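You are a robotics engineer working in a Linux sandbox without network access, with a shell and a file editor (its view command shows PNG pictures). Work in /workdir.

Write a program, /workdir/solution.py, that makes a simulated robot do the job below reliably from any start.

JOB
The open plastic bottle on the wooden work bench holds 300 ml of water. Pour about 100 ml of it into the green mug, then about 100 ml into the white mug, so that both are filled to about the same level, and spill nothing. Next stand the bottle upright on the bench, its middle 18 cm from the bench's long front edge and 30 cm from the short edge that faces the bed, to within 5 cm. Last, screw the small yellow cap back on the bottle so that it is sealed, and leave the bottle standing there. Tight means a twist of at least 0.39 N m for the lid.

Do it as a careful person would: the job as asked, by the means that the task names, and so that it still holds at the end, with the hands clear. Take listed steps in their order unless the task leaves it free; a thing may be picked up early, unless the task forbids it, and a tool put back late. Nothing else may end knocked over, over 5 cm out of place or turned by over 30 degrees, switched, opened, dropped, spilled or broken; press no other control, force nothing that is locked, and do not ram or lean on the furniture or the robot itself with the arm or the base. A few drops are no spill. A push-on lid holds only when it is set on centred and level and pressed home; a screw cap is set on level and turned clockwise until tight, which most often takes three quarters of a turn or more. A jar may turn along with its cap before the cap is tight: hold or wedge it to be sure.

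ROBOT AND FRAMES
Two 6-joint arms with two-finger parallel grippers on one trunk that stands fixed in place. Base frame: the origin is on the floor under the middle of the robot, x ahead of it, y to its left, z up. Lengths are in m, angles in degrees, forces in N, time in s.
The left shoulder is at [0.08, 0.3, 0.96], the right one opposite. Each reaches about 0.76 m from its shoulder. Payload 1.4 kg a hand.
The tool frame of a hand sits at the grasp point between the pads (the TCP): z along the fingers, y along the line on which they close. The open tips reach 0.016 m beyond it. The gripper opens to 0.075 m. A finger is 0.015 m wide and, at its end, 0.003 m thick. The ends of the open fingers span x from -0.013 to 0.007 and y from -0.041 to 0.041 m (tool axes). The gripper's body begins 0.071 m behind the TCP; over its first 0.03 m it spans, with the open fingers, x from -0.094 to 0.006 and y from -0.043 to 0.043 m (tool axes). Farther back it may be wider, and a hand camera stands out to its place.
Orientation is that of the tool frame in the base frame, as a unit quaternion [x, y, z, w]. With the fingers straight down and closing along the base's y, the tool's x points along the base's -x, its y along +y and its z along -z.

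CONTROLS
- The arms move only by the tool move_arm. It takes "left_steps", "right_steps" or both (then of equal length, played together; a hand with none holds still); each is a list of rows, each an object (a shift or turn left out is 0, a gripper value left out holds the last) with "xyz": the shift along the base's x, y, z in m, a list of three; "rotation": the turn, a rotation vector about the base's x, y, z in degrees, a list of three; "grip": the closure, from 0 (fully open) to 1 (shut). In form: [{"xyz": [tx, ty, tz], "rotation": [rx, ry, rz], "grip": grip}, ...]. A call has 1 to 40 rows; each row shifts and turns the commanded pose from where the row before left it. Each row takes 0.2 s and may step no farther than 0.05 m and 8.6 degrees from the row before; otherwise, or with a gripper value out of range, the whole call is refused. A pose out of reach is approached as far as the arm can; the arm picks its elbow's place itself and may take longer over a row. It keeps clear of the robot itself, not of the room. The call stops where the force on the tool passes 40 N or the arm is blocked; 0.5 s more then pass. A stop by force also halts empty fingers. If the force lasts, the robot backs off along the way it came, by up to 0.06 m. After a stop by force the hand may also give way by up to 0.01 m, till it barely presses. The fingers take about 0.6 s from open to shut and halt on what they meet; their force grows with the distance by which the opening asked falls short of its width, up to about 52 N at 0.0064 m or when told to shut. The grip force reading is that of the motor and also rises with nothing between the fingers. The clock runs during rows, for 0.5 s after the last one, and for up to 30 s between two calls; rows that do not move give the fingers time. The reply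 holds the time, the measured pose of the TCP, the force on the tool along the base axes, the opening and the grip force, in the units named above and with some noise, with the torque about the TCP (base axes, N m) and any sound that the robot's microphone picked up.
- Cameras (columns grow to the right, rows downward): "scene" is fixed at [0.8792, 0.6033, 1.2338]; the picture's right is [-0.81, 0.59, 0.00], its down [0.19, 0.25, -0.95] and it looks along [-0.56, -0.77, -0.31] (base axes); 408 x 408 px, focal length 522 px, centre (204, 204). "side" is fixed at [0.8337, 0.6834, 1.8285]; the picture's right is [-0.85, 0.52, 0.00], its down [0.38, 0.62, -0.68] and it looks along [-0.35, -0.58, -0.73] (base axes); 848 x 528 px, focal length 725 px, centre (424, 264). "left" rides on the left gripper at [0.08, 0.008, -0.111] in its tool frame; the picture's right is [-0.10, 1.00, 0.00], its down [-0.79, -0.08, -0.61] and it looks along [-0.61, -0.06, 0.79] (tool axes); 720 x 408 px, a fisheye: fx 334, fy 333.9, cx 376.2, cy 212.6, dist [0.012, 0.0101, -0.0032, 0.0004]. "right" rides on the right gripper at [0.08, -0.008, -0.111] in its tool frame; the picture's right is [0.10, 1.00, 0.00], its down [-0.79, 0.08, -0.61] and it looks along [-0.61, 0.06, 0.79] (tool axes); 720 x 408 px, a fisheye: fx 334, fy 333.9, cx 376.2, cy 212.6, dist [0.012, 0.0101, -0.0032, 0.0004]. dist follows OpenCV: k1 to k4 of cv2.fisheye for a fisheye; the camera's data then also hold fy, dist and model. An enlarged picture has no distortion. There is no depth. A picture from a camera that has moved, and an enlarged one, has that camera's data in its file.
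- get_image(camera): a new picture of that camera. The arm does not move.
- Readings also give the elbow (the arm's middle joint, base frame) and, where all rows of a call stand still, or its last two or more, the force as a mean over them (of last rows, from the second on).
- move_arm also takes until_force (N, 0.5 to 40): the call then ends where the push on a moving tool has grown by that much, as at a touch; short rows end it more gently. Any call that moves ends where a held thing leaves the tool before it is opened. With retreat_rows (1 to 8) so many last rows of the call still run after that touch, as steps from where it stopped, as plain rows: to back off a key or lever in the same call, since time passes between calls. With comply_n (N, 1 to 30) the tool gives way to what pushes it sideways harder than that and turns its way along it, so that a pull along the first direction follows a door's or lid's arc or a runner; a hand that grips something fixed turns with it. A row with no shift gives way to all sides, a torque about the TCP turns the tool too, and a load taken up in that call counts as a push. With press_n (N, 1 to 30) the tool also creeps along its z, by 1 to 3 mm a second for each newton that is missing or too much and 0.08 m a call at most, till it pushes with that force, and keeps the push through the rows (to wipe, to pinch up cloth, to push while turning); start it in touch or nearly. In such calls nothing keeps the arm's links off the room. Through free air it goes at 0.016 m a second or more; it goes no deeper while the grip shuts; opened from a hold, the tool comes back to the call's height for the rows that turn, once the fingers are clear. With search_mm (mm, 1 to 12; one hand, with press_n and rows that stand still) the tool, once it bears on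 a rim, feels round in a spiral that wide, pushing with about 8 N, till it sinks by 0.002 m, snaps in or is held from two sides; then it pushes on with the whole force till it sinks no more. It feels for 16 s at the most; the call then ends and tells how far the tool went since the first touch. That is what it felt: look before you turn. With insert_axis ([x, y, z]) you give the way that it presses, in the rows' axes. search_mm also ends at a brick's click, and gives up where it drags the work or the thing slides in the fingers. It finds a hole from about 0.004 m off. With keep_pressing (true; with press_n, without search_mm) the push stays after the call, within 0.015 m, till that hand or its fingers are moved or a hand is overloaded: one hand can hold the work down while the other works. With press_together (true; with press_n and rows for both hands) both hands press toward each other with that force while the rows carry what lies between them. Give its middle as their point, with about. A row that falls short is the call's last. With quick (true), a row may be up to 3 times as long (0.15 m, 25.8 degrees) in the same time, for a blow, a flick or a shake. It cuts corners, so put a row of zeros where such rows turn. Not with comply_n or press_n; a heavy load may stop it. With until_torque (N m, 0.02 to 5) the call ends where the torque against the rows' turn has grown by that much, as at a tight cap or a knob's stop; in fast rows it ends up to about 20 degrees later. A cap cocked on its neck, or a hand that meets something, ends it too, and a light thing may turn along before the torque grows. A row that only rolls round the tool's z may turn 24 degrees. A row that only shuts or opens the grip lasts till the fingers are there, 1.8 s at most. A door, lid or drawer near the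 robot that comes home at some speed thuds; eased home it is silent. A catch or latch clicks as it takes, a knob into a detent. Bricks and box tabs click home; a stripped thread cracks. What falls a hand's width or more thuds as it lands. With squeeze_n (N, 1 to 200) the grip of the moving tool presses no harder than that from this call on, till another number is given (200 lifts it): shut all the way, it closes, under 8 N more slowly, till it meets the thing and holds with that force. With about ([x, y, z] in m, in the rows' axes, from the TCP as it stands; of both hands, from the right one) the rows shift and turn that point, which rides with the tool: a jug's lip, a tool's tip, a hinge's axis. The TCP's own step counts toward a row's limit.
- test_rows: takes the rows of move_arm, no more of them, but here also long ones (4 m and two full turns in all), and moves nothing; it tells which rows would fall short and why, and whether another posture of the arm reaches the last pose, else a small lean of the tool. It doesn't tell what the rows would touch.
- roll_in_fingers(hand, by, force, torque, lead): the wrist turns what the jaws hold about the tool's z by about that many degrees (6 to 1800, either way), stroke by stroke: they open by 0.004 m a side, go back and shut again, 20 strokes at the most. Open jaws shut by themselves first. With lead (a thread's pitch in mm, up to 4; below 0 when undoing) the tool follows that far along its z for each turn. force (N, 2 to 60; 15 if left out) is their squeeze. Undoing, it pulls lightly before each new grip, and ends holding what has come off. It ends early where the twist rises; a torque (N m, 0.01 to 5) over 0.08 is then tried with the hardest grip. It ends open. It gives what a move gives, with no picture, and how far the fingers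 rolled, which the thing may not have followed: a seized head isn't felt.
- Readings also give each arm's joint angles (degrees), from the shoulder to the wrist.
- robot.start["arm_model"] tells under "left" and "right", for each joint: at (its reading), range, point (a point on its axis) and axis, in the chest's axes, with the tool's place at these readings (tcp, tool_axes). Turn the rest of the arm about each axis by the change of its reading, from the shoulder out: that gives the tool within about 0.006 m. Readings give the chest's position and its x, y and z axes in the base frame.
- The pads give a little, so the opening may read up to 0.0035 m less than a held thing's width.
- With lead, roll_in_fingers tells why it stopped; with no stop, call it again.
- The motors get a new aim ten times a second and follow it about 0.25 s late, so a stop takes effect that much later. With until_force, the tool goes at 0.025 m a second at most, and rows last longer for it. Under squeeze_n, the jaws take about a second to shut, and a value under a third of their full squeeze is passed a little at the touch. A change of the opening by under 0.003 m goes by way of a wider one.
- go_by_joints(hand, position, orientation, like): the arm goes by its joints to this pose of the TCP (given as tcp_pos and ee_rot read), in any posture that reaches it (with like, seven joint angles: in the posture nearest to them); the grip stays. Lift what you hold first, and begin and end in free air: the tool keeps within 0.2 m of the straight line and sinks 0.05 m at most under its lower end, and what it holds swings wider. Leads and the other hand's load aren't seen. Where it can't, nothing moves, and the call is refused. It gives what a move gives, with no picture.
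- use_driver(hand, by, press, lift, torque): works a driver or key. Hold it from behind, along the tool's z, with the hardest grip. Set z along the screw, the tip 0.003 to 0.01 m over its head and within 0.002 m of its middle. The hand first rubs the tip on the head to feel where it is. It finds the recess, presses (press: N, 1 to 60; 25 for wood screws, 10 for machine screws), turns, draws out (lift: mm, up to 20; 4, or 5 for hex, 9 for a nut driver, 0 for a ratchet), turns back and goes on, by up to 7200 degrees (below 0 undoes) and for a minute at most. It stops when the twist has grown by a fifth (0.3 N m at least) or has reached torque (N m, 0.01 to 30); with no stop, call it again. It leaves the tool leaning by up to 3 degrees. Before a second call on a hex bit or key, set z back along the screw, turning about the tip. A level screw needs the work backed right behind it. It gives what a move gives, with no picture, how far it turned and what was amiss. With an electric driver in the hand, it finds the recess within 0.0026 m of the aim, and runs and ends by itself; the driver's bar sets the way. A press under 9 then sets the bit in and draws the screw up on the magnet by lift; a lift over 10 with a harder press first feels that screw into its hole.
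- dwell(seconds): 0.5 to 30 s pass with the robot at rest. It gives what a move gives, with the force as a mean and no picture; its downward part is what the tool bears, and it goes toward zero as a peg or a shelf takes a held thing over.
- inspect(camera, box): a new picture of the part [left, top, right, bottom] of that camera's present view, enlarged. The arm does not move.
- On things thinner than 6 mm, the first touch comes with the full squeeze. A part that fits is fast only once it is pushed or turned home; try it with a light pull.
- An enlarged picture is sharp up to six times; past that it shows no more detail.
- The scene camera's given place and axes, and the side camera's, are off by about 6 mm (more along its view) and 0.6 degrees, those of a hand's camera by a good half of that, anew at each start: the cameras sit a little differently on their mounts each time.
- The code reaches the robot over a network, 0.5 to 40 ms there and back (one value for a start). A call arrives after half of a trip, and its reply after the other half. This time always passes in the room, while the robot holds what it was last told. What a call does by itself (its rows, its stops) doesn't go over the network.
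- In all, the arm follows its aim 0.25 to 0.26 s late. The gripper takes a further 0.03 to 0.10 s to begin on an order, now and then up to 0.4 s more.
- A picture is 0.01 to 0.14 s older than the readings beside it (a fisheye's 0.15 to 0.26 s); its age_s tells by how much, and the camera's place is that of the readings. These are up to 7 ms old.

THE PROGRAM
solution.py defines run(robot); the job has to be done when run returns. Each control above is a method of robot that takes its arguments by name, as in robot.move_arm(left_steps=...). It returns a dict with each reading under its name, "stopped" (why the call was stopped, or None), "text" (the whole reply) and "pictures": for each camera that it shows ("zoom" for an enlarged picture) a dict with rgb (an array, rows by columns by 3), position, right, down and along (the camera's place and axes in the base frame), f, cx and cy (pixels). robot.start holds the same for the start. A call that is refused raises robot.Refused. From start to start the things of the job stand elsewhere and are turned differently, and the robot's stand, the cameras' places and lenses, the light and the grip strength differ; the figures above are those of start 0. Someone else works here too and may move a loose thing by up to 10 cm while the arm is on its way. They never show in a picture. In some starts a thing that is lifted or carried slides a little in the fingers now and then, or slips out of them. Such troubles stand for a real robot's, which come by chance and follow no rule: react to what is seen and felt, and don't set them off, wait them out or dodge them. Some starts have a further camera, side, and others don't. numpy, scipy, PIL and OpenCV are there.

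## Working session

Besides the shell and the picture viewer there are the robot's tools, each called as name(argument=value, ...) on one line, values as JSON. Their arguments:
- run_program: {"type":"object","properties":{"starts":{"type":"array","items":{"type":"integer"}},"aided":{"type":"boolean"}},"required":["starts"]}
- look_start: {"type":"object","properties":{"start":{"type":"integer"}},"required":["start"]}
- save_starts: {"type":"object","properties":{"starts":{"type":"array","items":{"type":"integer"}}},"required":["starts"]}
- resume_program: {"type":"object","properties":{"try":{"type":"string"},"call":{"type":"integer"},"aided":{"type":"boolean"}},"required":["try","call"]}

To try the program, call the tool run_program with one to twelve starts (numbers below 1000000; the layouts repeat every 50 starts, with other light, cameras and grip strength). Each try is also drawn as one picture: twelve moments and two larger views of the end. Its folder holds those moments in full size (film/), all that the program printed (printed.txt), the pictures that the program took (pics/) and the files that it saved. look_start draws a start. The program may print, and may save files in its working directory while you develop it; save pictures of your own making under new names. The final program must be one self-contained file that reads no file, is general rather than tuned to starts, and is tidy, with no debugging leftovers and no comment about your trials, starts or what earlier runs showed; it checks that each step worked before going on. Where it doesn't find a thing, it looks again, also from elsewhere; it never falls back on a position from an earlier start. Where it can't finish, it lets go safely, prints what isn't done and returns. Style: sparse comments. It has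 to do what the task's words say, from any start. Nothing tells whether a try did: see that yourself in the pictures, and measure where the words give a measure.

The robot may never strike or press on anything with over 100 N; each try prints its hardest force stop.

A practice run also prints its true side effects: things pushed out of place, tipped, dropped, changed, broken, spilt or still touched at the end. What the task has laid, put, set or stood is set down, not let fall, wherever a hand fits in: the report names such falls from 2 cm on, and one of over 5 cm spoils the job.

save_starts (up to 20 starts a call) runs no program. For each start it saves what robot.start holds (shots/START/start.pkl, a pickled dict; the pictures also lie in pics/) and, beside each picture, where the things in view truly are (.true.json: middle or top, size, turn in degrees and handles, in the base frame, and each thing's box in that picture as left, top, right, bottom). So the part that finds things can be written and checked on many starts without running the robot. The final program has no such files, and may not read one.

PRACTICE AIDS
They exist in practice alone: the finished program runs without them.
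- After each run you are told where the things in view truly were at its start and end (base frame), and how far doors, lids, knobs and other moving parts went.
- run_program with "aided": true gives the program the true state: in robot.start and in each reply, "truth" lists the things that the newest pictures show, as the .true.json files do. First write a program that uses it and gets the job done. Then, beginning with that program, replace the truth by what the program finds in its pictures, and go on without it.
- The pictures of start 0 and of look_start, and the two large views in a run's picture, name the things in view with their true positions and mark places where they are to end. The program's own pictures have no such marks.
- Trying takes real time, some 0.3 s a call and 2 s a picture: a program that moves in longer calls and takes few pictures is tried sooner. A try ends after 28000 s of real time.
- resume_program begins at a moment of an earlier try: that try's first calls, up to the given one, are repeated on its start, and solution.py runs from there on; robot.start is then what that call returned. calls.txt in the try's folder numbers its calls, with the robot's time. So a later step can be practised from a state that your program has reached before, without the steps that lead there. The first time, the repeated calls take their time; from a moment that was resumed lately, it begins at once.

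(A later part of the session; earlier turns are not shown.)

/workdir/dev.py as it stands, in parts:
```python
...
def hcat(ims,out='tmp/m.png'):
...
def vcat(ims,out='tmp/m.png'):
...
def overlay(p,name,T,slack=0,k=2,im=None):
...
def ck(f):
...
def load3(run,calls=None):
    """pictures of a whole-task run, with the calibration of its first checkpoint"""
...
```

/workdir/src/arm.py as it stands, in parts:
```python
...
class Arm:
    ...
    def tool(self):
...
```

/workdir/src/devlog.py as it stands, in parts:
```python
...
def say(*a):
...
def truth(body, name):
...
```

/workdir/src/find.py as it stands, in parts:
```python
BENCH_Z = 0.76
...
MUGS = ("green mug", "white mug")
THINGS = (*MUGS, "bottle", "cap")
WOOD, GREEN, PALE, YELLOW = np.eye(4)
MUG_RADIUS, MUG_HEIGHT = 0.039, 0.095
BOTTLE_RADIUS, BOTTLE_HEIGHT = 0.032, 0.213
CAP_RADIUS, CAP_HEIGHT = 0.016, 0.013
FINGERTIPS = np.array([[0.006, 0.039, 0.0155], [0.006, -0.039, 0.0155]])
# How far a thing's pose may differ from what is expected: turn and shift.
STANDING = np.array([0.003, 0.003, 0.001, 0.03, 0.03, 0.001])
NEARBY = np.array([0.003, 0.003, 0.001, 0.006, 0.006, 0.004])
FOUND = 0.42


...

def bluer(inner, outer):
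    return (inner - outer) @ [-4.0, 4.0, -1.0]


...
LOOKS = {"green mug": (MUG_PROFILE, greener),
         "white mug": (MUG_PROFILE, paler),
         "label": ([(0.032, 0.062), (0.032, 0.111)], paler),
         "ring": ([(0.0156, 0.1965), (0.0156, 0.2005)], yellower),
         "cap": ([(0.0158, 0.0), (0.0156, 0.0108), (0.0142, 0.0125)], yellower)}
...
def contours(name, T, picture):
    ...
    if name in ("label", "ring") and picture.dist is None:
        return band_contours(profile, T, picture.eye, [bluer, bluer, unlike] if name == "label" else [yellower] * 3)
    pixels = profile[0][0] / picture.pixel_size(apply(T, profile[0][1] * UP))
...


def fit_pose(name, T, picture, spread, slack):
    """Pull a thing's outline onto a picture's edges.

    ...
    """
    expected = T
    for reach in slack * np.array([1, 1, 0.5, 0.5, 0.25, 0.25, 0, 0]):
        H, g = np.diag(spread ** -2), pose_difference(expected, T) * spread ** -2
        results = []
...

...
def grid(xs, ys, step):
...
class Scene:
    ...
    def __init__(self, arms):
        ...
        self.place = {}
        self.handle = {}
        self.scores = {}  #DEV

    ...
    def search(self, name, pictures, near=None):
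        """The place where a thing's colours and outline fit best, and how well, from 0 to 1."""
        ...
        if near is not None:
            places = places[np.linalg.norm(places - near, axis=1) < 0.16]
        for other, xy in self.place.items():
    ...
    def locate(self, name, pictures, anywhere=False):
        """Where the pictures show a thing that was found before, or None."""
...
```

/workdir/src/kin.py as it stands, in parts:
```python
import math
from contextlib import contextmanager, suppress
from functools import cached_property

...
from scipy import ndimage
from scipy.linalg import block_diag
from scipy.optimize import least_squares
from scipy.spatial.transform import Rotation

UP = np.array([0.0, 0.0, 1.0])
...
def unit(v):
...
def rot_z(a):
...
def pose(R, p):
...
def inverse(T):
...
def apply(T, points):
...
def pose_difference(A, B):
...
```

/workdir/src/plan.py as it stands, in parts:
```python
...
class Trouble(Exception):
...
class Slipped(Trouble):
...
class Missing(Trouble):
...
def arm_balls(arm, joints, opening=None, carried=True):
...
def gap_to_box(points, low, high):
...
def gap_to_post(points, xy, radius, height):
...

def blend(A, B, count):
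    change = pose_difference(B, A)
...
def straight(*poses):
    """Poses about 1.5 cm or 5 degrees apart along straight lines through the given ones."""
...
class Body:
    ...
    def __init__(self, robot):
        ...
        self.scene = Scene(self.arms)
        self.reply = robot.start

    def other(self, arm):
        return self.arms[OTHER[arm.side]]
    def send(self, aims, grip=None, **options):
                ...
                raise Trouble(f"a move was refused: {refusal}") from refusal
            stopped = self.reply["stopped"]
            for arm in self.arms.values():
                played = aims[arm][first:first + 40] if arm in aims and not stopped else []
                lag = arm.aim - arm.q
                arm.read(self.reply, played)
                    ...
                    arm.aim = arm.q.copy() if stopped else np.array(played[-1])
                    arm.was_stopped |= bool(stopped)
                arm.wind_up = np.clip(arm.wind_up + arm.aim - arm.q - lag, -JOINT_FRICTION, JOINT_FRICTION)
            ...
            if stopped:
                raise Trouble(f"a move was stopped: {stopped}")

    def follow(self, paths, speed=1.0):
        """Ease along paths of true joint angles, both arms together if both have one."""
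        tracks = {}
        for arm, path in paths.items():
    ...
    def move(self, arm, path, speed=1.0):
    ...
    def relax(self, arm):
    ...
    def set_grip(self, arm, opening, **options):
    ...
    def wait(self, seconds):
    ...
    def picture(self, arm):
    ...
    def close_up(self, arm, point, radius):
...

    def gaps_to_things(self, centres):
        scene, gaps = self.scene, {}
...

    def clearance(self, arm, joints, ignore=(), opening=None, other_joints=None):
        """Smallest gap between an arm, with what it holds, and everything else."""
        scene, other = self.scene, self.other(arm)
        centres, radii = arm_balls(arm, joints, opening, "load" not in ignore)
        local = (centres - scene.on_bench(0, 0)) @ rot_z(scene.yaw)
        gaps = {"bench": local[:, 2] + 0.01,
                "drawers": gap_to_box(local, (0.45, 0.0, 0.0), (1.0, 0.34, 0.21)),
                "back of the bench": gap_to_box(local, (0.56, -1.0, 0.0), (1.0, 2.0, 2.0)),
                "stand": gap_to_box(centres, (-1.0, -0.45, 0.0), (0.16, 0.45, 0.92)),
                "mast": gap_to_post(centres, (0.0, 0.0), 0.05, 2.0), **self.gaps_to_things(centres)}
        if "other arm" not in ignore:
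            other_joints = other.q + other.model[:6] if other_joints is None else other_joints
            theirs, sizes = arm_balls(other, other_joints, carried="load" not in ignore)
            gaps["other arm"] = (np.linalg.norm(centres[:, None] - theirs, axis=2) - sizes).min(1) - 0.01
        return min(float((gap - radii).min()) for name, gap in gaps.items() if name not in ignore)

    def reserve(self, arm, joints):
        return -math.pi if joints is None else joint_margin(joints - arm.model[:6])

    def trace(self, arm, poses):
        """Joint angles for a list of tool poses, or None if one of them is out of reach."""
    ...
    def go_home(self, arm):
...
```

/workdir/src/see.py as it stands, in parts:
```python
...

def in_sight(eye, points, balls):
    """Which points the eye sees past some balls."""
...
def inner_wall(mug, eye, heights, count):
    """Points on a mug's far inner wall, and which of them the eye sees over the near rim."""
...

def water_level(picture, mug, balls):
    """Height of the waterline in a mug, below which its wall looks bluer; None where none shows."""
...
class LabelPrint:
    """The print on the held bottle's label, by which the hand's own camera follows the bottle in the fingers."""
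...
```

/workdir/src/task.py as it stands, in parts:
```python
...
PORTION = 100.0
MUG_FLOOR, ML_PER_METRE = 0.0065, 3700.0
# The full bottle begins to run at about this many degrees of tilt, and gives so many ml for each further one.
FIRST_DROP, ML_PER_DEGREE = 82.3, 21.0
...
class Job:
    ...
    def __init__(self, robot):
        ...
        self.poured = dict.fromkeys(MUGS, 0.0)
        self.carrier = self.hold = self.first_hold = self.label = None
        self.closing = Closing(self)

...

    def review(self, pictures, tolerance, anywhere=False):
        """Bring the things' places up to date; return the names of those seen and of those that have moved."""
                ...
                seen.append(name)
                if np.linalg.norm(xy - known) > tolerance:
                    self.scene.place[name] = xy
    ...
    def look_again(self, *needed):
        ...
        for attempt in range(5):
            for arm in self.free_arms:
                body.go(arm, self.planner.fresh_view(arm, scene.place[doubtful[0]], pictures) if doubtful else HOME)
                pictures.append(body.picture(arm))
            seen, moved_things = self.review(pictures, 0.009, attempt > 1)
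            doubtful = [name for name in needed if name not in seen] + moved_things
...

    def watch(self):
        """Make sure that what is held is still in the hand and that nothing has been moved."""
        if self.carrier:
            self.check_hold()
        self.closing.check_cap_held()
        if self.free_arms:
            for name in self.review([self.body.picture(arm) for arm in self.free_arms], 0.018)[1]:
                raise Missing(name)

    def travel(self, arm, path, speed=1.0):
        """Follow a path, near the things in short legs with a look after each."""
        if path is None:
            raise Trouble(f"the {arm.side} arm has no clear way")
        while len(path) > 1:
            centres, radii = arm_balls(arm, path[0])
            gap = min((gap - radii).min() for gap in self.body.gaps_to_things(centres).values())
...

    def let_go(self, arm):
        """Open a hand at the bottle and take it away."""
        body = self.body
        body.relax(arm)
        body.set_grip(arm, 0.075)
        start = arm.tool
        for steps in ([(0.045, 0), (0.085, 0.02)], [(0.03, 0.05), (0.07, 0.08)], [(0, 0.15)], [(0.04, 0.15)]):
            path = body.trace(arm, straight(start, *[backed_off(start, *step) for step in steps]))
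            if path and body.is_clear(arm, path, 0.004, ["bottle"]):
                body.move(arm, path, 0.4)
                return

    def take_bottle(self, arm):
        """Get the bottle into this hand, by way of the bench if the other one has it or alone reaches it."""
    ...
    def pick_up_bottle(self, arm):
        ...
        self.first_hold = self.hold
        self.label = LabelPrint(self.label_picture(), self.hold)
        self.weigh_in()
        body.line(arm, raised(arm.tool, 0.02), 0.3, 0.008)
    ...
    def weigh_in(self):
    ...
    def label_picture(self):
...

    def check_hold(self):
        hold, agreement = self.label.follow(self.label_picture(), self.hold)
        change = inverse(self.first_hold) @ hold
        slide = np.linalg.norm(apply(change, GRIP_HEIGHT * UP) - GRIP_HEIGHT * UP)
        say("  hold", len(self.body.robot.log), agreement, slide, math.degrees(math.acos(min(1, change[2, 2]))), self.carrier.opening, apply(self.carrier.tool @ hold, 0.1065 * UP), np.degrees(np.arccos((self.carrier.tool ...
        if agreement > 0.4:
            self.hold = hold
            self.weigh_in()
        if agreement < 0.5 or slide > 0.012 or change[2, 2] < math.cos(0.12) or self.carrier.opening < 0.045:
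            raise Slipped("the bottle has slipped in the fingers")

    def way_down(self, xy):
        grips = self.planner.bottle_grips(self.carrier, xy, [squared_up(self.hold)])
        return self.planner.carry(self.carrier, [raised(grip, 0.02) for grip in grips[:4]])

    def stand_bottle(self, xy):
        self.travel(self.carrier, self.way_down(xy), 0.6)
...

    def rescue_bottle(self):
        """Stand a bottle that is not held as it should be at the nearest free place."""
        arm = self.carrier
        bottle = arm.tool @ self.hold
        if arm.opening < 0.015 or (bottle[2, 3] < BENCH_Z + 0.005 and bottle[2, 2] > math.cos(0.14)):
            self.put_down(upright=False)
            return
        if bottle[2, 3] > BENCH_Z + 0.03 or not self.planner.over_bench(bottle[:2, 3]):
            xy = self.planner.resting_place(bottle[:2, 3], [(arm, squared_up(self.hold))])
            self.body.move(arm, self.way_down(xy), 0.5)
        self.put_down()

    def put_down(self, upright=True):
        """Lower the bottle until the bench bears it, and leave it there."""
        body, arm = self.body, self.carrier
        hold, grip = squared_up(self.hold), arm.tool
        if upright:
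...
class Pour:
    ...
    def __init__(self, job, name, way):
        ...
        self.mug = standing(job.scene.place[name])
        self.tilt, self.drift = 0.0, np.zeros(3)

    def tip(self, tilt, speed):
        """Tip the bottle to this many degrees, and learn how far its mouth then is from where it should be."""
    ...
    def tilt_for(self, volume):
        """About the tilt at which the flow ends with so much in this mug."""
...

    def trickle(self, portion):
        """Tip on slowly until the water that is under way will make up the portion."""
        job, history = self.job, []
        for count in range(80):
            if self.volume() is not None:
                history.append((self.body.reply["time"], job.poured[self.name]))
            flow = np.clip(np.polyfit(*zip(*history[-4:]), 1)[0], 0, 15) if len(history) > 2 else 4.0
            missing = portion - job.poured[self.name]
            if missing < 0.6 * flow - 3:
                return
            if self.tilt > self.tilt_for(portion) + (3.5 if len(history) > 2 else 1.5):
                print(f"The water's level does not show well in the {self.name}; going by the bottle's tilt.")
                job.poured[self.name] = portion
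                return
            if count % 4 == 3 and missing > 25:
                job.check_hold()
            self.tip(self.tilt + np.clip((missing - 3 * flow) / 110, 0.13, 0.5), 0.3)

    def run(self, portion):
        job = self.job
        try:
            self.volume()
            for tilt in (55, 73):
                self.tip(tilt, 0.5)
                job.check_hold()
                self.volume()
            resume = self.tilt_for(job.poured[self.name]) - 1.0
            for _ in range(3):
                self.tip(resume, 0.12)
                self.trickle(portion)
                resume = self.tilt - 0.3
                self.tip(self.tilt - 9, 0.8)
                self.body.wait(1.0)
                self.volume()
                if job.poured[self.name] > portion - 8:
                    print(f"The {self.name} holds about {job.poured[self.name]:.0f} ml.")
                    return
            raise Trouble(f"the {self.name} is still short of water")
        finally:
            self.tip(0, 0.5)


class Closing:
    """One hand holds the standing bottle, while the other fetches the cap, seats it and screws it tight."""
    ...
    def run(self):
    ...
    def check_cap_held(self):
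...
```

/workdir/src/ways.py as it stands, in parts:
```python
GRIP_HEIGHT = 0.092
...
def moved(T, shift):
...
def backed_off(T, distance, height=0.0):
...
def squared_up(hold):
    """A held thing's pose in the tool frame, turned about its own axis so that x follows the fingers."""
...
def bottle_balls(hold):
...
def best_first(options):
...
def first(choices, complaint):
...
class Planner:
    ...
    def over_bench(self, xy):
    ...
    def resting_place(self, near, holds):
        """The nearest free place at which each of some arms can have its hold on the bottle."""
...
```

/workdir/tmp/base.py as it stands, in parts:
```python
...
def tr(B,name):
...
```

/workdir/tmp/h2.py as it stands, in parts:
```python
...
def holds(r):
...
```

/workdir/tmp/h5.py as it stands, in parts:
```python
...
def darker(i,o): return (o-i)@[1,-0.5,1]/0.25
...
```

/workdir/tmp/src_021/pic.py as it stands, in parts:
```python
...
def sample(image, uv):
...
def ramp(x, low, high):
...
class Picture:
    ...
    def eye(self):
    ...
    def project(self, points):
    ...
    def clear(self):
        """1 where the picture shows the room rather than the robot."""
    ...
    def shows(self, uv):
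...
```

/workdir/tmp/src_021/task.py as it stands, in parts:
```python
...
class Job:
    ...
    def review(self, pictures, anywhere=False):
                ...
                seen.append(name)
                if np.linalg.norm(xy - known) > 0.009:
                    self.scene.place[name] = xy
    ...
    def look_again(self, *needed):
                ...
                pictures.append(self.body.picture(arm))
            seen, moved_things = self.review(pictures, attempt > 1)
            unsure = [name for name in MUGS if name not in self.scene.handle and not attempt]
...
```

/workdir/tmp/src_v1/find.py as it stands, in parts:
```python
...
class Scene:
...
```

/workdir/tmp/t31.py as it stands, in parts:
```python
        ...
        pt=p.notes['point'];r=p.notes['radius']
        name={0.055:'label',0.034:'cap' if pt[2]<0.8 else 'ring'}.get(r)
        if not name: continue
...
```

```bash
cd /workdir; cp -r src tmp/src_023; cat > tmp/e1.py <<'EOF'
exec(open('/workdir/tmp/sub.py').read())
sub('kin.py',("import math\n","import math\nimport re\n"),("from scipy.linalg import block_diag\nfrom scipy.optimize import least_squares\n",""))
sub('find.py',
 ('"label": ([(0.032, 0.062), (0.032, 0.111)], paler)','"label": ([(0.0302, 0.0632), (0.0302, 0.1127)], paler)'),
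 ('''def bluer(inner, outer):
    return (inner - outer) @ [-4.0, 4.0, -1.0]''','''def darker(inner, outer):
    return (outer - inner) @ [4.0, -2.0, 4.0]'''),
 ('[bluer, bluer, unlike]','[darker, darker, unlike]'),
 ('''NEARBY = np.array([0.003, 0.003, 0.001, 0.006, 0.006, 0.004])
''','''NEARBY = np.array([0.003, 0.003, 0.001, 0.006, 0.006, 0.004])
IN_JAWS = np.array([0.02, 0.1, 0.001, 0.02, 0.003, 0.02])
'''),
 ('what is expected: turn and shift.','what is expected: turn and shift, in its own axes.'),
 ('''    expected = T
''','''    expected, axes = T, np.kron(np.eye(2), T[:3, :3]) / spread
'''),
 ('H, g = np.diag(spread ** -2), pose_difference(expected, T) * spread ** -2','H, g = axes @ axes.T, axes @ axes.T @ pose_difference(expected, T)'),
)
s=open('/workdir/src/see.py').read()
s=s[:s.index('def water_level')]
s=s[s.index('def in_sight'):]
s='''

def best_fit(name, T, shifts, picture, spread, enough):
    """Fit an outline from ever farther starts until enough of it fits; None where little does from any."""
    fits = []
    for shift in sorted(shifts, key=np.linalg.norm):
        seen, share, shown = fit_pose(name, moved(T, shift), picture, spread, 0.006)
        fits.append((share - 0.1 * min(100 * np.linalg.norm(shift), 1), (seen, share, shown)))
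        if share > max(enough * shown, 0.3):
            break
    seen, share, shown = best_first(fits)[0]
    picture.fit = (share, shown, len(fits))  #DEV
    return seen if share > 0.2 + 0.1 * shown else None


def sight(name, T, picture, trust):
    """A thing's pose near T in a close picture, or None; its distance, told by its size, counts only by the trust."""
    shifts = [picture.T[:3, :2] @ shift for shift in grid((-0.012, 0.013), (-0.012, 0.013), 0.006) if math.hypot(*shift) < 0.014]
    seen = best_fit(name, T, shifts, picture, NEARBY, 0.6)
    say("  sight", name, T[:3, 3], seen is None or seen[:3, 3], *picture.fit) if name not in MUGS or picture.fit[2] > 1 else 0  #DEV
    if seen is None:
        return None
    ray = unit(apply(T, LOOKS[name][0][-1][1] * UP) - picture.eye)
    return moved(seen, (trust - 1) * ((seen[:3, 3] - T[:3, 3]) @ ray) * ray)


def held_bottle(hold, picture):
    """The bottle's pose in the tool frame as the hand's own camera shows its label, or None."""
    bottle = picture.tool @ squared_up(hold)
    seen = best_fit("label", bottle, np.outer(np.arange(-15, 6) * 0.004, bottle[:3, 2]), picture, IN_JAWS, 0.72)
    return None if seen is None else squared_up(inverse(picture.tool) @ seen)


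'''+s+'''class Gauge:
    """Reads the water in a mug from the line below which its wall has grown bluer than it was."""

    HEIGHTS = np.arange(0.011, 0.06, 0.0004)
    VOLUMES = (HEIGHTS - MUG_FLOOR) * ML_PER_METRE

    def __init__(self, picture, mug, balls):
        self.redness, self.seen = self.unwrap(picture, mug, balls)

    def unwrap(self, picture, mug, balls):
        wall, seen = inner_wall(mug, picture.eye, self.HEIGHTS[:, None], 120)
        uv = picture.project(wall)
        return np.log(sample(picture.smooth, uv) + 4) @ [1, 0, -1], seen & picture.shows(uv) & in_sight(picture.eye, wall, balls)

    def read(self, picture, mug, balls, least, most):
        """Millilitres within the given bounds, or None where no line shows."""
        redness, seen = self.unwrap(picture, mug, balls)
        seen = ndimage.minimum_filter(seen & self.seen, (9, 5))
        steps = np.ma.array(5.5 * ndimage.gaussian_filter(redness - self.redness, (2.2, 4), order=(1, 0)), mask=~seen)
        steps = ndimage.gaussian_filter1d(np.ma.median(steps, axis=1).filled(0) * ramp(seen.sum(1), 8, 30), 2)
        steps *= (self.VOLUMES > least) & (self.VOLUMES < most)
        self.steps = steps  #DEV
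        if steps.max() < 0.01:
            return None
        peak = (steps - steps.max() / 3).clip(0) * (np.abs(self.VOLUMES - self.VOLUMES[steps.argmax()]) < 18)
        return self.VOLUMES @ peak / peak.sum()
'''
open('/workdir/src/see.py','w').write(s)
sub('task.py',("MUG_FLOOR, ML_PER_METRE = 0.0065, 3700.0\n",""))
sub('find.py',("MUG_RADIUS, MUG_HEIGHT = 0.039, 0.095\n","MUG_RADIUS, MUG_HEIGHT = 0.039, 0.095\nMUG_FLOOR, ML_PER_METRE = 0.0065, 3700.0\n"))
EOF
python3 tmp/e1.py
cat > tmp/h7.py <<'EOF'
import sys;sys.path.insert(0,'/workdir');sys.path.insert(0,'/workdir/tmp')
from h2 import *
M=pose(np.eye(3),0.092*UP);E=[]
for r in sys.argv[1:]:
    for p in holds(r):
        if p.first: h=h0=p.h0
        hn=held_bottle(h,p)
        if hn is None: print(r,p.call,'none',p.fit);continue
        if p.first: ref=hn
        d=pose_difference(inverse(M)@inverse(squared_up(h0) if p.first else ref)@hn@M,np.eye(4))*[57,57,57,1e3,1e3,1e3]
        dd=pose_difference(inverse(M)@inverse(squared_up(h))@hn@M,np.eye(4))*[57,57,57,1e3,1e3,1e3];h=hn;T=p.tool@hn
        if np.abs(dd).max()>1.8 or p.fit[0]<0.5: print(r[-3:],p.call,'F' if p.first else ' ',d.round(1),np.round(p.fit,2),round(deg(math.acos(T[2,2])),1),p.tr and p.tr['tilt'])
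        E.append(np.r_[p.first,d,dd,p.fit])
E=np.array(E);print(np.median(E[E[:,0]==1],0)[1:7],E[E[:,0]==1].std(0)[1:7]);print(np.percentile(np.abs(E[E[:,0]==0][:,7:]),[10,50,90],axis=0))
EOF
python3 tmp/h7.py 023_start2{02,07,11,13,19,24,29,36,45,48}
```

```text
211 173 F [-0.4  0.5  0.1  0.4 -0.1  2.7] [0.67 0.75 1.  ] 0.6 0
213 174 F [ 0.2  1.7 -0.1 -1.3  0.1  3. ] [0.7 0.8 1. ] 1.8 0
219 160   [ 0.5 -3.7 -0.2 -4.4 -0.2 -3.1] [0.66 0.75 2.  ] 2.2 3
219 209 F [ 0.6  1.  -0.2 -0.4  0.5  1.8] [0.69 0.78 1.  ] 1.2 0
219 217   [-0.1 -1.   0.  -2.2 -0.1  0.4] [0.69 0.77 1.  ] 0.8 1
219 220   [-0.3 -4.2  0.1 -8.2 -0.2 -2.2] [0.66 0.72 1.  ] 2.8 3
224 60 F [ 0.6  1.1 -0.2 -0.8  0.5  2.5] [0.75 0.78 1.  ] 1.3 0
236 187   [-0.2 -5.4  0.1 -6.1 -0.2 -2.5] [0.67 0.73 2.  ] 3.1 3
236 202   [-0.2 -4.6  0.1 -7.9 -0.1 -3.4] [0.69 0.75 1.  ] 0.6 0
245 52   [ -1.1   0.3   0.3  -2.   -0.5 -18.2] [0.84 0.84 6.  ] 1.2 1
245 120   [-0.3 -0.9  0.1 -2.8 -0.2 -1.2] [0.75 0.78 1.  ] 54.7 54
245 253   [ 0.2 -3.  -0.  -2.   0.1  0.3] [0.66 0.78 1.  ] 0.2 0
248 198   [-0.4 -2.2  0.1 -0.3 -0.2 -2. ] [0.73 0.8  1.  ] 0.4 1
248 201   [-0.5 -2.8  0.2 -0.5 -0.3 -6. ] [0.73 0.81 1.  ] 1.6 3
248 215   [-0.6 -6.9  0.2  0.2 -0.3 -8.4] [0.8 0.8 1. ] 54.5 54
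[ 0.176  0.525 -0.048 -0.345  0.313  0.73 ] [0.281 0.489 0.08  0.523 0.467 1.306]
[[0.005 0.026 0.001 0.014 0.004 0.013 0.644 0.766 1.   ]
 [0.028 0.166 0.008 0.127 0.021 0.141 0.703 0.781 1.   ]
 [0.09  0.706 0.027 0.562 0.063 0.528 0.75  0.797 1.   ]]
```

```bash
cd /workdir; cat > tmp/e2.py <<'EOF'
exec(open('/workdir/tmp/sub.py').read())
sub('plan.py',
 ('''        self.reply = robot.start
''','''        self.reply = robot.start
        self.wariness = 0.0
'''),
 ('''            stopped = self.reply["stopped"]
            for arm in self.arms.values():
                played = aims[arm][first:first + 40] if arm in aims and not stopped else []
''','''            stopped, short = self.reply["stopped"], re.search(r"out of reach\\D*(\\d+)", self.reply["text"])
            last = first + (max(int(short[1]), 1) if short else 40)
            for arm in self.arms.values():
                played = aims[arm][first:last] if arm in aims and not stopped else []
'''),
 ("arm.was_stopped |= bool(stopped)","arm.was_stopped |= bool(stopped or short)"),
 ('''                raise Trouble(f"a move was stopped: {stopped}")
''','''                raise Trouble(f"a move was stopped: {stopped}")
            if short:
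                self.wariness += 0.004
                raise Trouble("a move fell short")
'''),
)
fn('plan.py','gaps_to_things','''
    def gap_to_thing(self, centres, name, xy):
        if name == "bottle":
            return np.minimum(gap_to_post(centres, xy, BOTTLE_RADIUS, 0.16), gap_to_post(centres, xy, 0.019, BOTTLE_HEIGHT + 0.004))
        if name == "cap":
            return gap_to_post(centres, xy, CAP_RADIUS, CAP_HEIGHT)
        if name not in self.scene.handle:
            return gap_to_post(centres, xy, 0.078, MUG_HEIGHT)
        handle = xy + 0.058 * rot_z(self.scene.handle[name])[:2, 0]
        return np.minimum(gap_to_post(centres, xy, MUG_RADIUS, MUG_HEIGHT), gap_to_post(centres, handle, 0.02, 0.085))

    def gaps_to_things(self, centres):
        gaps = {name: self.gap_to_thing(centres, name, xy) for name, xy in self.scene.place.items()}
        return {**gaps, **{f"glimpsed {name}": self.gap_to_thing(centres, name, xy) for name, xy in self.scene.glimpsed.items()}}
''')
fn('plan.py','clearance','''
    def clearance(self, arm, joints, ignore=(), opening=None, other_joints=None):
        """Smallest gap between an arm, with what it holds, and everything else."""
        scene, other = self.scene, self.other(arm)
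        centres, radii = arm_balls(arm, joints, opening, "load" not in ignore)
        local = (centres - scene.on_bench(0, 0)) @ rot_z(scene.yaw)
        gaps = {"bench": local[:, 2] + 0.01,
                "drawers": gap_to_box(local, (0.45, 0.0, 0.0), (1.0, 0.34, 0.21)),
                "back of the bench": gap_to_box(local, (0.56, -1.0, 0.0), (1.0, 2.0, 2.0)),
                "trunk": gap_to_trunk(centres), **self.gaps_to_things(centres)}
        if gaps["trunk"].min() < 0.1:
            # The robot guards its trunk by where the motors read the arm to be.
            as_read = arm_balls(arm, joints - arm.model[:6], opening, "load" not in ignore)[0] - arm.model[12:]
            gaps["trunk as read"] = gap_to_trunk(as_read) - self.wariness
        if "other arm" not in ignore:
            other_joints = other.q + other.model[:6] if other_joints is None else other_joints
            theirs, sizes = arm_balls(other, other_joints, carried="load" not in ignore)
            gaps["other arm"] = (np.linalg.norm(centres[:, None] - theirs, axis=2) - sizes).min(1) - 0.01 - self.wariness
        return min(float((gap - radii).min()) for name, gap in gaps.items() if name not in ignore)
''')
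sub('plan.py',('''def blend(A, B, count):''','''def gap_to_trunk(points):
    return np.minimum(gap_to_box(points, (-1.0, -0.45, 0.0), (0.16, 0.45, 0.92)), gap_to_post(points, (0.0, 0.0), 0.05, 2.0))


def blend(A, B, count):'''))
sub('find.py',('''        self.handle = {}
''','''        self.glimpsed = {}
        self.handle = {}
'''),("np.linalg.norm(places - near, axis=1) < 0.16","np.linalg.norm(places - near, axis=1) < 0.11"))
sub('task.py',('''        self.carrier = self.hold = self.first_hold = self.label = None
''','''        self.alarms = {name: [] for name in THINGS}
        self.carrier = self.hold = self.first_hold = None
'''),
('''        self.label = LabelPrint(self.label_picture(), self.hold)
''',''),
('''    def review(self, pictures, tolerance, anywhere=False):''','''    def review(self, pictures, anywhere):'''),
('''np.linalg.norm(xy - known) > tolerance''','''np.linalg.norm(xy - known) > 0.009'''),
('''self.review(pictures, 0.009, attempt > 1)''','''self.review(pictures, attempt > 1)'''),
('''        for arm in self.free_arms:
            body.go_home(arm)
        for name in seen:''','''        scene.glimpsed.clear()
        for arm in self.free_arms:
            body.go_home(arm)
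        for name in seen:'''),
)
fn('task.py','label_picture','')
fn('task.py','watch','''
    def watch(self):
        """Make sure that what is held is still in the hand and that nothing has been moved."""
        if self.carrier:
            self.check_hold()
        self.closing.check_cap_held()
        pictures = [self.body.picture(arm) for arm in self.free_arms]
        for name, known in self.scene.place.items() if pictures else []:
            xy = None if name == "bottle" and self.closing.holder else self.scene.locate(name, pictures)
            if xy is not None and np.linalg.norm([known, *self.alarms[name]] - xy, axis=1).min() > 0.018:
                say("  alarm", name, xy, self.scene.scores[name])  #DEV
                self.alarms[name].append(xy)
                self.scene.glimpsed[name] = xy
                raise Missing(name)
''')
fn('task.py','let_go','''
    def let_go(self, arm):
        """Open a hand at the bottle and take it away, backward if there is room, else upward."""
        body = self.body
        body.relax(arm)
        body.set_grip(arm, 0.075)
        start, exits = arm.tool, []
        for rank, steps in enumerate([[(0.045, 0), (0.085, 0.02)], [(0.03, 0.05), (0.07, 0.08)], [(0.03, 0.16)], [(0, 0.16)]]):
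            path = body.trace(arm, straight(start, *[backed_off(start, *step) for step in steps]))
            if path:
                exits.append((min(0.004, *[body.clearance(arm, q, ["bottle"]) for q in path]) - 0.001 * rank, path))
        body.move(arm, first(best_first(exits), f"the {arm.side} hand has no way off the bottle"), 0.4)
''')
fn('task.py','check_hold','''
    def check_hold(self):
        """Follow the bottle in the fingers; a small slide is made up for, a large one needs a new grip."""
        arm = self.carrier
        picture = self.body.close_up(arm, apply(arm.tool @ self.first_hold, 0.075 * UP), 0.058)
        hold = held_bottle(self.hold, picture) if arm.opening > 0.045 else None
        if hold is None:
            raise Slipped("the bottle does not show in the fingers")
        if np.linalg.norm(apply(hold - self.hold, [0 * UP, BOTTLE_HEIGHT * UP]), axis=1).max() > 0.003:
            self.hold = hold
            self.weigh_in()
        slide = np.linalg.norm(apply(hold - self.first_hold, GRIP_HEIGHT * UP))
        say("  hold", len(self.body.robot.log), *picture.fit, self.hold is hold, slide, math.degrees(math.acos(min(1, hold[:3, 2] @ self.first_hold[:3, 2]))), arm.opening, apply(arm.tool @ hold, 0.1065 * UP), np.degrees(np.arccos((arm.tool @ hold)[2, 2])), truth(self.body, "water bottle"))  #DEV
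        if slide > 0.012 or hold[:3, 2] @ self.first_hold[:3, 2] < math.cos(0.12):
            raise Slipped("the bottle has slipped in the fingers")
''')
fn('task.py','rescue_bottle','''
    def rescue_bottle(self):
        """Stand a bottle that is not held as it should be at the nearest place where it can be gripped anew."""
        arm = self.carrier
        bottle = arm.tool @ self.hold
        on_bench = bottle[2, 3] < BENCH_Z + 0.005 and bottle[2, 2] > math.cos(0.09) and self.planner.over_bench(bottle[:2, 3])
        if arm.opening < 0.015 or on_bench:
            self.put_down(upright=False)
            return
        xy = self.planner.resting_place(bottle[:2, 3], [(arm, squared_up(self.hold))])
        if bottle[2, 3] > BENCH_Z + 0.03 or np.linalg.norm(xy - bottle[:2, 3]) > 0.01:
            self.body.move(arm, self.way_down(xy), 0.5)
            with suppress(Slipped):
                self.check_hold()
        self.put_down()
''')
sub('task.py',('''        self.tilt, self.drift = 0.0, np.zeros(3)
''','''        self.tilt, self.drift = 0.0, np.zeros(3)
        self.gauge, self.last_seen = None, job.poured[name]
'''))
fn('task.py','volume','''
    def look(self):
        """A close picture of the mug, its pose in it, and the balls that cover the bottle."""
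        picture = self.body.close_up(self.watcher, apply(self.mug, 0.065 * UP), 0.072)
        self.mug = sight(self.name, self.mug, picture, 1.0)
        if self.mug is None or np.linalg.norm(self.mug[:2, 3] - self.way.mug) > 0.012:
            raise Missing(self.name)
        return picture, self.mug, bottle_balls(self.arm.tool @ self.job.hold)

    def read_gauge(self):
        """Note how much the mug is seen to hold; tell whether the water showed."""
        likely = max(self.last_seen, (self.tilt - self.tilt_for(0)) * ML_PER_DEGREE, self.job.poured[self.name])
        volume = self.gauge.read(*self.look(), self.last_seen - 30, likely + 45)
        say("  level", len(self.body.robot.log), self.body.reply["time"], self.tilt, math.degrees(math.acos((self.arm.tool @ self.job.hold)[2, 2])), volume, self.gauge.steps.max(), getattr(self, "miss", 0), truth(self.body, "water bottle"))  #DEV
        if volume is not None:
            self.last_seen = self.job.poured[self.name] = volume
            self.job.weigh_in()
        return volume is not None
''')
fn('task.py','trickle','''
    def trickle(self, portion):
        """Tip on slowly until the water that is under way will make up the portion."""
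        job, history = self.job, []
        for count in range(80):
            now = self.body.reply["time"]
            if self.read_gauge():
                history.append((now, self.last_seen))
            flow, missing, leeway = 4.0, portion - self.last_seen, 1.5
            if len(history) > 2 and self.last_seen > 30:
                flow, leeway = np.clip(np.polyfit(*zip(*history[-4:]), 1)[0], 0, 15), 3.5
                missing -= 5.0 * (now - history[-1][0])
            if missing < 0.6 * flow - 3 or self.tilt > self.tilt_for(portion) + leeway:
                break
            if count % 4 == 3 and missing > 25:
                job.check_hold()
            self.tip(self.tilt + np.clip((missing - 3 * flow) / 110, 0.13, 0.5), 0.3)
        job.poured[self.name] = portion
''')
s=open('/workdir/src/task.py').read()
a=s.index('    def run(self, portion):');b=s.index('class Closing')
s=s[:a]+'''    def run(self, portion):
        job = self.job
        try:
            resume = self.tilt_for(job.poured[self.name]) - 1.0
            for tilt in (55, 73, max(resume - 4, 76)):
                self.look()
                self.tip(tilt, 0.5 if tilt < 75 else 0.2)
                job.check_hold()
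            self.gauge = Gauge(*self.look())
            for _ in range(3):
                self.tip(resume, 0.12)
                self.trickle(portion)
                resume = self.tilt - 0.3
                self.tip(self.tilt - 9, 0.8)
                self.body.wait(1.0)
                source = "its waterline" if self.read_gauge() else "the bottle's tilt"
                if job.poured[self.name] > portion - 8:
                    print(f"The {self.name} holds about {job.poured[self.name]:.0f} ml, going by {source}.")
                    return
            raise Trouble(f"the {self.name} is still short of water")
        finally:
            self.tip(0, 0.5)


'''+s[b:]
open('/workdir/src/task.py','w').write(s)
EOF
python3 tmp/e2.py && ./build.sh && sed -i "s/{0.055:'label',0.034:'cap' if pt\[2\]<0.8 else 'ring'}/{0.058:'label',0.04:'cap',0.034:'ring'}/" tmp/t31.py; grep -E "descend|^cap|seat|hover|sight cap" runs/023*/say.txt | cut -c15-190
```

```text
202/say.txt:cap [0.5855 0.1329] 0.5253
202/say.txt:  sight cap [0.5876 0.1319 0.76  ] [0.5904 0.133  0.7612] 0.975 1.0 1
202/say.txt:descend [ 0.0496 -0.6252 -0.2527  4.2928 -2.8601 -2.0717] [ 33.4176  80.7086 -55.79    15.2076  26.7053 -20.7982]
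202/say.txt:cap right 0.0303 [0.0089 0.     0.0151] 35.0 <[0.595, 0.129, 0.767] 0 -90>
202/say.txt:hover [0.4053 0.0477 0.9791] <[0.404, 0.048, 0.984] 0 -86> <[0.405, 0.048, 0.867] 0 -141>
202/say.txt:  sight cap [0.4051 0.0442 0.968 ] [0.4028 0.0394 0.9682] 0.6 0.6625 1
202/say.txt:seat 0.0 0.0072 [0.4043 0.0444 0.9683] <[0.403, 0.045, 0.973] 0 -86> <[0.403, 0.045, 0.867] 0 -142>
207/say.txt:cap [0.638  0.0772] 0.8517
207/say.txt:  sight cap [0.6378 0.0781 0.76  ] [0.6419 0.0793 0.7589] 0.7625 1.0 1
207/say.txt:descend [-0.1684 -0.08    0.0714 -0.379  -0.0585  0.4069] [-20.6055  57.1187 -11.702   -5.6043  -1.3012  -1.5003]
207/say.txt:cap left 0.0306 [0.0108 0.     0.016 ] 42.0 <[0.64, 0.079, 0.767] 0 -90>
207/say.txt:hover [0.4636 0.0022 0.9785] <[0.46, 0.002, 0.982] 1 -136> <[0.46, 0.004, 0.867] 0 24>
207/say.txt:  sight cap [0.4637 0.0053 0.9699] [ 0.4685 -0.0055  0.9664] 0.5125 0.8625 8
207/say.txt:seat 0.0 0.0086 [0.4639 0.0056 0.9681] <[0.46, 0.004, 0.973] 0 -135> <[0.46, 0.004, 0.867] 0 24>
211/say.txt:cap [ 0.6369 -0.019 ] 0.8058
211/say.txt:  sight cap [ 0.6363 -0.0222  0.76  ] [ 0.6433 -0.0163  0.7568] 0.9875 1.0 1
211/say.txt:descend [-0.5064 -1.0747 -0.4773  4.1851 -1.5571  1.7362] [ 17.4492  77.7699 -54.7382  28.0693  43.7052 -47.104 ]
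211/say.txt:cap right 0.0305 [0.0085 0.     0.0146] 35.0 <[0.643, -0.019, 0.767] 1 -90>
211/say.txt:hover [ 0.4651 -0.0979  0.9767] <[0.463, -0.095, 0.984] 1 -111> <[0.464, -0.098, 0.867] 0 -114>
211/say.txt:  sight cap [ 0.4637 -0.1005  0.966 ] [ 0.4615 -0.1014  0.9654] 0.675 0.7 1
211/say.txt:seat 0.0 0.0075 [ 0.4626 -0.0997  0.9654] <[0.463, -0.098, 0.973] 0 -112> <[0.463, -0.098, 0.867] 0 -115>
213/say.txt:cap [0.6811 0.0748] 0.5482
213/say.txt:  sight cap [0.6876 0.0779 0.76  ] [0.6901 0.0811 0.7597] 0.75 1.0 1
213/say.txt:descend [-0.0052 -0.0437  0.6344  1.7937  2.3568 -1.8549] [-17.7786  69.7345 -37.0989   6.7904  -7.5925   5.1022]
213/say.txt:cap left 0.0304 [0.0096 0.     0.0137] 42.0 <[0.691, 0.081, 0.767] 0 -90>
213/say.txt:hover [0.5145 0.0021 0.9802] <[0.511, 0.002, 0.983] 0 -121> <[0.511, 0.002, 0.867] 0 -62>
213/say.txt:  sight cap [0.5129 0.0042 0.9701] [0.514  0.0008 0.9605] 0.475 0.9125 9
213/say.txt:seat 0.0 0.0163 [0.5116 0.005  0.9612] <[0.51, 0.004, 0.973] 1 -121> <[0.51, 0.004, 0.867] 0 -62>
219/say.txt:cap [0.6863 0.1301] 0.7706
219/say.txt:  sight cap [0.687 0.13  0.76 ] [0.6912 0.1305 0.7569] 0.7 1.0 1
219/say.txt:descend [-0.1191 -0.0961  0.2512  1.2865  0.1093  3.5661] [-15.3704  65.1865 -29.1176   4.189    0.6076  -1.9981]
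219/say.txt:cap left 0.0302 [0.0129 0.     0.0164] 42.0 <[0.69, 0.131, 0.767] 0 -90>
219/say.txt:hover [0.5169 0.0491 0.978 ] <[0.515, 0.049, 0.984] 1 -128> <[0.514, 0.049, 0.867] 0 -175>
219/say.txt:  sight cap [0.5142 0.0508 0.9676] [0.5223 0.0413 0.9632] 0.425 0.8625 13
219/say.txt:seat 0.0 0.0088 [0.5156 0.0521 0.9651] <[0.513, 0.05, 0.973] 0 -129> <[0.513, 0.05, 0.867] 0 -175>
224/say.txt:cap [0.6388 0.1281] 0.7898
224/say.txt:  sight cap [0.6378 0.1287 0.76  ] [0.6439 0.1312 0.7588] 0.8125 1.0 1
224/say.txt:descend [-0.1978 -0.1991  0.1725 -0.0339 -2.2447  2.6587] [-16.6138  53.7921  -6.0159  -7.9091   0.1962  -3.7011]
224/say.txt:cap left 0.0302 [0.0135 0.     0.0173] 42.0 <[0.639, 0.128, 0.767] 0 -91>
224/say.txt:hover [0.462  0.0519 0.9781] <[0.459, 0.049, 0.982] 1 -136> <[0.458, 0.051, 0.867] 0 -112>
224/say.txt:  sight cap [0.4613 0.0565 0.9694] [0.4658 0.0491 0.966 ] 0.425 0.9 13
224/say.txt:seat 0.0 0.0079 [0.4622 0.0572 0.9678] <[0.458, 0.052, 0.973] 1 -136> <[0.457, 0.052, 0.867] 0 -112>
229/say.txt:cap [0.6845 0.034 ] 0.7179
229/say.txt:  sight cap [0.6861 0.0289 0.76  ] [0.6909 0.031  0.7607] 0.8 1.0 1
229/say.txt:descend [-0.0234 -0.4891  0.3198  2.7229  1.9251 -2.3577] [-17.6215  79.2974 -54.9963  15.5056 -27.507   23.0979]
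229/say.txt:cap left 0.0304 [0.0091 0.     0.0125] 38.0 <[0.692, 0.03, 0.767] 1 -90>
229/say.txt:hover [ 0.51   -0.0493  0.9802] <[0.509, -0.052, 0.984] 0 -91> <[0.508, -0.049, 0.867] 0 29>
229/say.txt:  sight cap [ 0.5091 -0.0461  0.97  ] [ 0.5129 -0.0513  0.9684] 0.6125 0.7 1
229/say.txt:seat 0.0 0.0083 [ 0.5091 -0.046   0.9688] <[0.507, -0.05, 0.973] 1 -91> <[0.507, -0.048, 0.867] 1 29>
236/say.txt:cap [0.6383 0.0765] 0.5135
236/say.txt:  sight cap [0.6394 0.0799 0.76  ] [0.6427 0.0798 0.759 ] 0.8125 1.0 1
236/say.txt:descend [-0.1295 -0.1524  0.2579  0.7436  0.9856  0.2752] [-21.6882  57.886  -13.2015  -4.3987   2.0035   1.2009]
236/say.txt:cap left 0.0304 [0.0127 0.     0.0158] 42.0 <[0.64, 0.081, 0.767] 0 -90>
236/say.txt:hover [ 0.4526 -0.0071  0.9798] <[0.45, -0.009, 0.984] 1 -138> <[0.449, -0.008, 0.866] 0 -34>
236/say.txt:  sight cap [ 0.4505 -0.0033  0.9687] [ 0.452 -0.006  0.959] 0.5125 1.0 13
236/say.txt:seat 0.0 0.016 [ 0.4506 -0.0017  0.9597] <[0.447, -0.006, 0.973] 0 -138> <[0.447, -0.006, 0.867] 0 -34>
245/say.txt:cap [0.5896 0.0325] 0.5745
245/say.txt:  sight cap [0.5959 0.0227 0.76  ] [0.5909 0.0322 0.7592] 0.925 1.0 1
245/say.txt:descend [ 0.5044 -0.3675 -0.4385 -0.4919 -0.9897 -3.4159] [ 25.1694  64.4129 -28.6162  12.9821  33.7854 -35.1051]
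245/say.txt:cap right 0.0303 [0.0058 0.     0.0149] 42.0 <[0.589, 0.03, 0.767] 0 -90>
245/say.txt:hover [ 0.4179 -0.0464  0.9764] <[0.417, -0.044, 0.982] 0 -90> <[0.417, -0.045, 0.866] 0 106>
245/say.txt:  sight cap [ 0.4171 -0.0475  0.9677] [ 0.4159 -0.0506  0.9674] 0.6 0.6375 1
245/say.txt:seat 0.0 0.007 [ 0.4168 -0.0475  0.967 ] <[0.416, -0.045, 0.973] 0 -91> <[0.416, -0.046, 0.867] 0 106>
248/say.txt:cap [0.6397 0.1254] 0.7147
```

```bash
cd /workdir; cat > tmp/c1.py <<'EOF'
import sys;sys.path.insert(0,'/workdir')
import dev
from dev import *
ims=[]
for run in sys.argv[1:]:
    f=glob.glob(run+'/ck_seat_*')
    if not f: continue
    k0=int(f[0].split('_')[-1][:-4]);hold=ck(f[0]).closing.cap_hold
    job,P,L=load3(run,lambda k,n,kw:n=='inspect' and k0<k<k0+25);dev.say=lambda *a:0
    p=list(P.values())[1];T=p.tool@hold
    S=best_fit('cap',T,[0*UP],p,np.array([0.01,0.1,0.001,0.004,0.001,0.004]),0.6)
    t={x['name']:x for x in p.truth}.get('lid')
    print(run[-3:],p.arm.side,p.fit,S is not None and (pose_difference(inverse(T)@S,np.eye(4))*[57,57,57,1e3,1e3,1e3]).round(1),t['tilt'],round(deg(math.acos(T[2,2])),1))
    ims.append(overlay(p,'cap',T if S is None else S,0.003,k=1))
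vcat([hcat(ims[i:i+4],None) for i in range(0,8,4)])
EOF
python3 tmp/c1.py runs/023*
```

```text
Traceback (most recent call last):
  File "/workdir/tmp/c1.py", line 8, in <module>
    k0=int(f[0].split('_')[-1][:-4]);hold=ck(f[0]).closing.cap_hold
                                          ~~^^^^^^
  File "/workdir/dev.py", line 83, in ck
    exec(open('/workdir/src/devlog.py').read(),globals());return restore(open(f,'rb').read(),None)
                                                                 ~~~~~~~^^^^^^^^^^^^^^^^^^^^^^^^^^
  File "<string>", line 42, in restore
AttributeError: Can't get attribute 'LabelPrint' on <module 'dev' from '/workdir/dev.py'>
```

View /workdir/tmp/m.png

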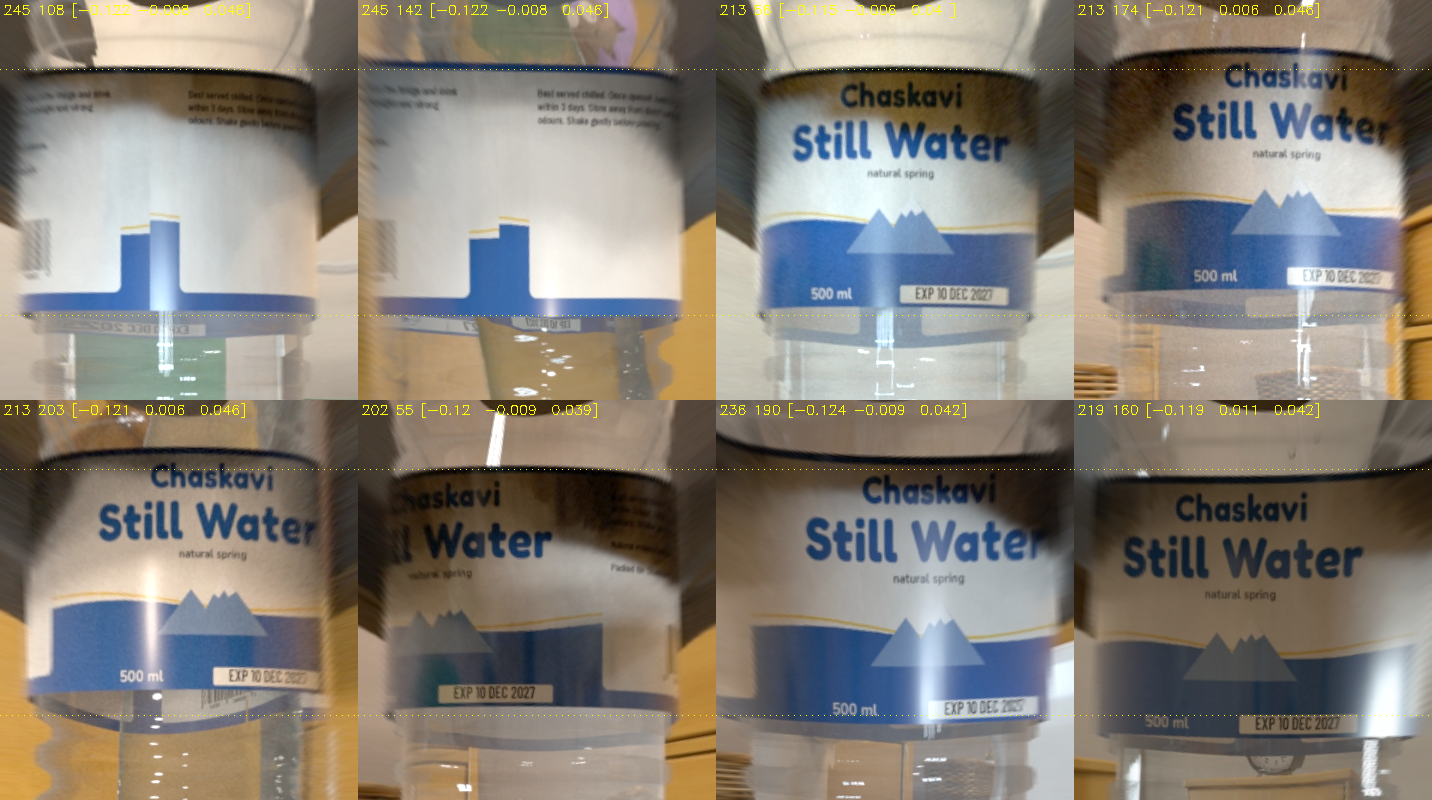

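```bash
cd /workdir; echo "class LabelPrint: pass" >> dev.py; python3 tmp/c1.py runs/023*
```

```text
202 right (np.float64(0.575), np.float64(0.6375), 1) [ 0.  -0.5 -0.  -2.8  0.1  1.1] 0 0.4
207 left (np.float64(0.5375), np.float64(0.7875), 1) [-0.1  6.4 -0.   1.4 -0.1 -1.8] 1 0.4
211 right (np.float64(0.7125), np.float64(0.7125), 1) [-0.1 -1.4 -0.   1.9  0.3 -0.5] 1 0.2
213 left (np.float64(0.5375), np.float64(0.725), 1) [-0.   5.5 -0.   2.8 -0.2 -1.5] 2 1.1
219 left (np.float64(0.675), np.float64(0.85), 1) [ 0.1  5.3 -0.   4.9  0.1 -2.8] 1 0.5
224 left (np.float64(0.7), np.float64(0.85), 1) [-0.2 -0.6  0.   4.1 -0.3 -1.8] 1 0.3
229 left (np.float64(0.65), np.float64(0.675), 1) [-0.1  1.4  0.   1.6 -0.3 -0.8] 0 0.6
236 left (np.float64(0.6125), np.float64(0.825), 1) [ 0.   6.3  0.   4.5  0.3 -2.1] 1 0.2
245 right (np.float64(0.65), np.float64(0.6625), 1) [ 0.3 -0.9  0.   1.3 -0.  -1. ] 0 0.2
```

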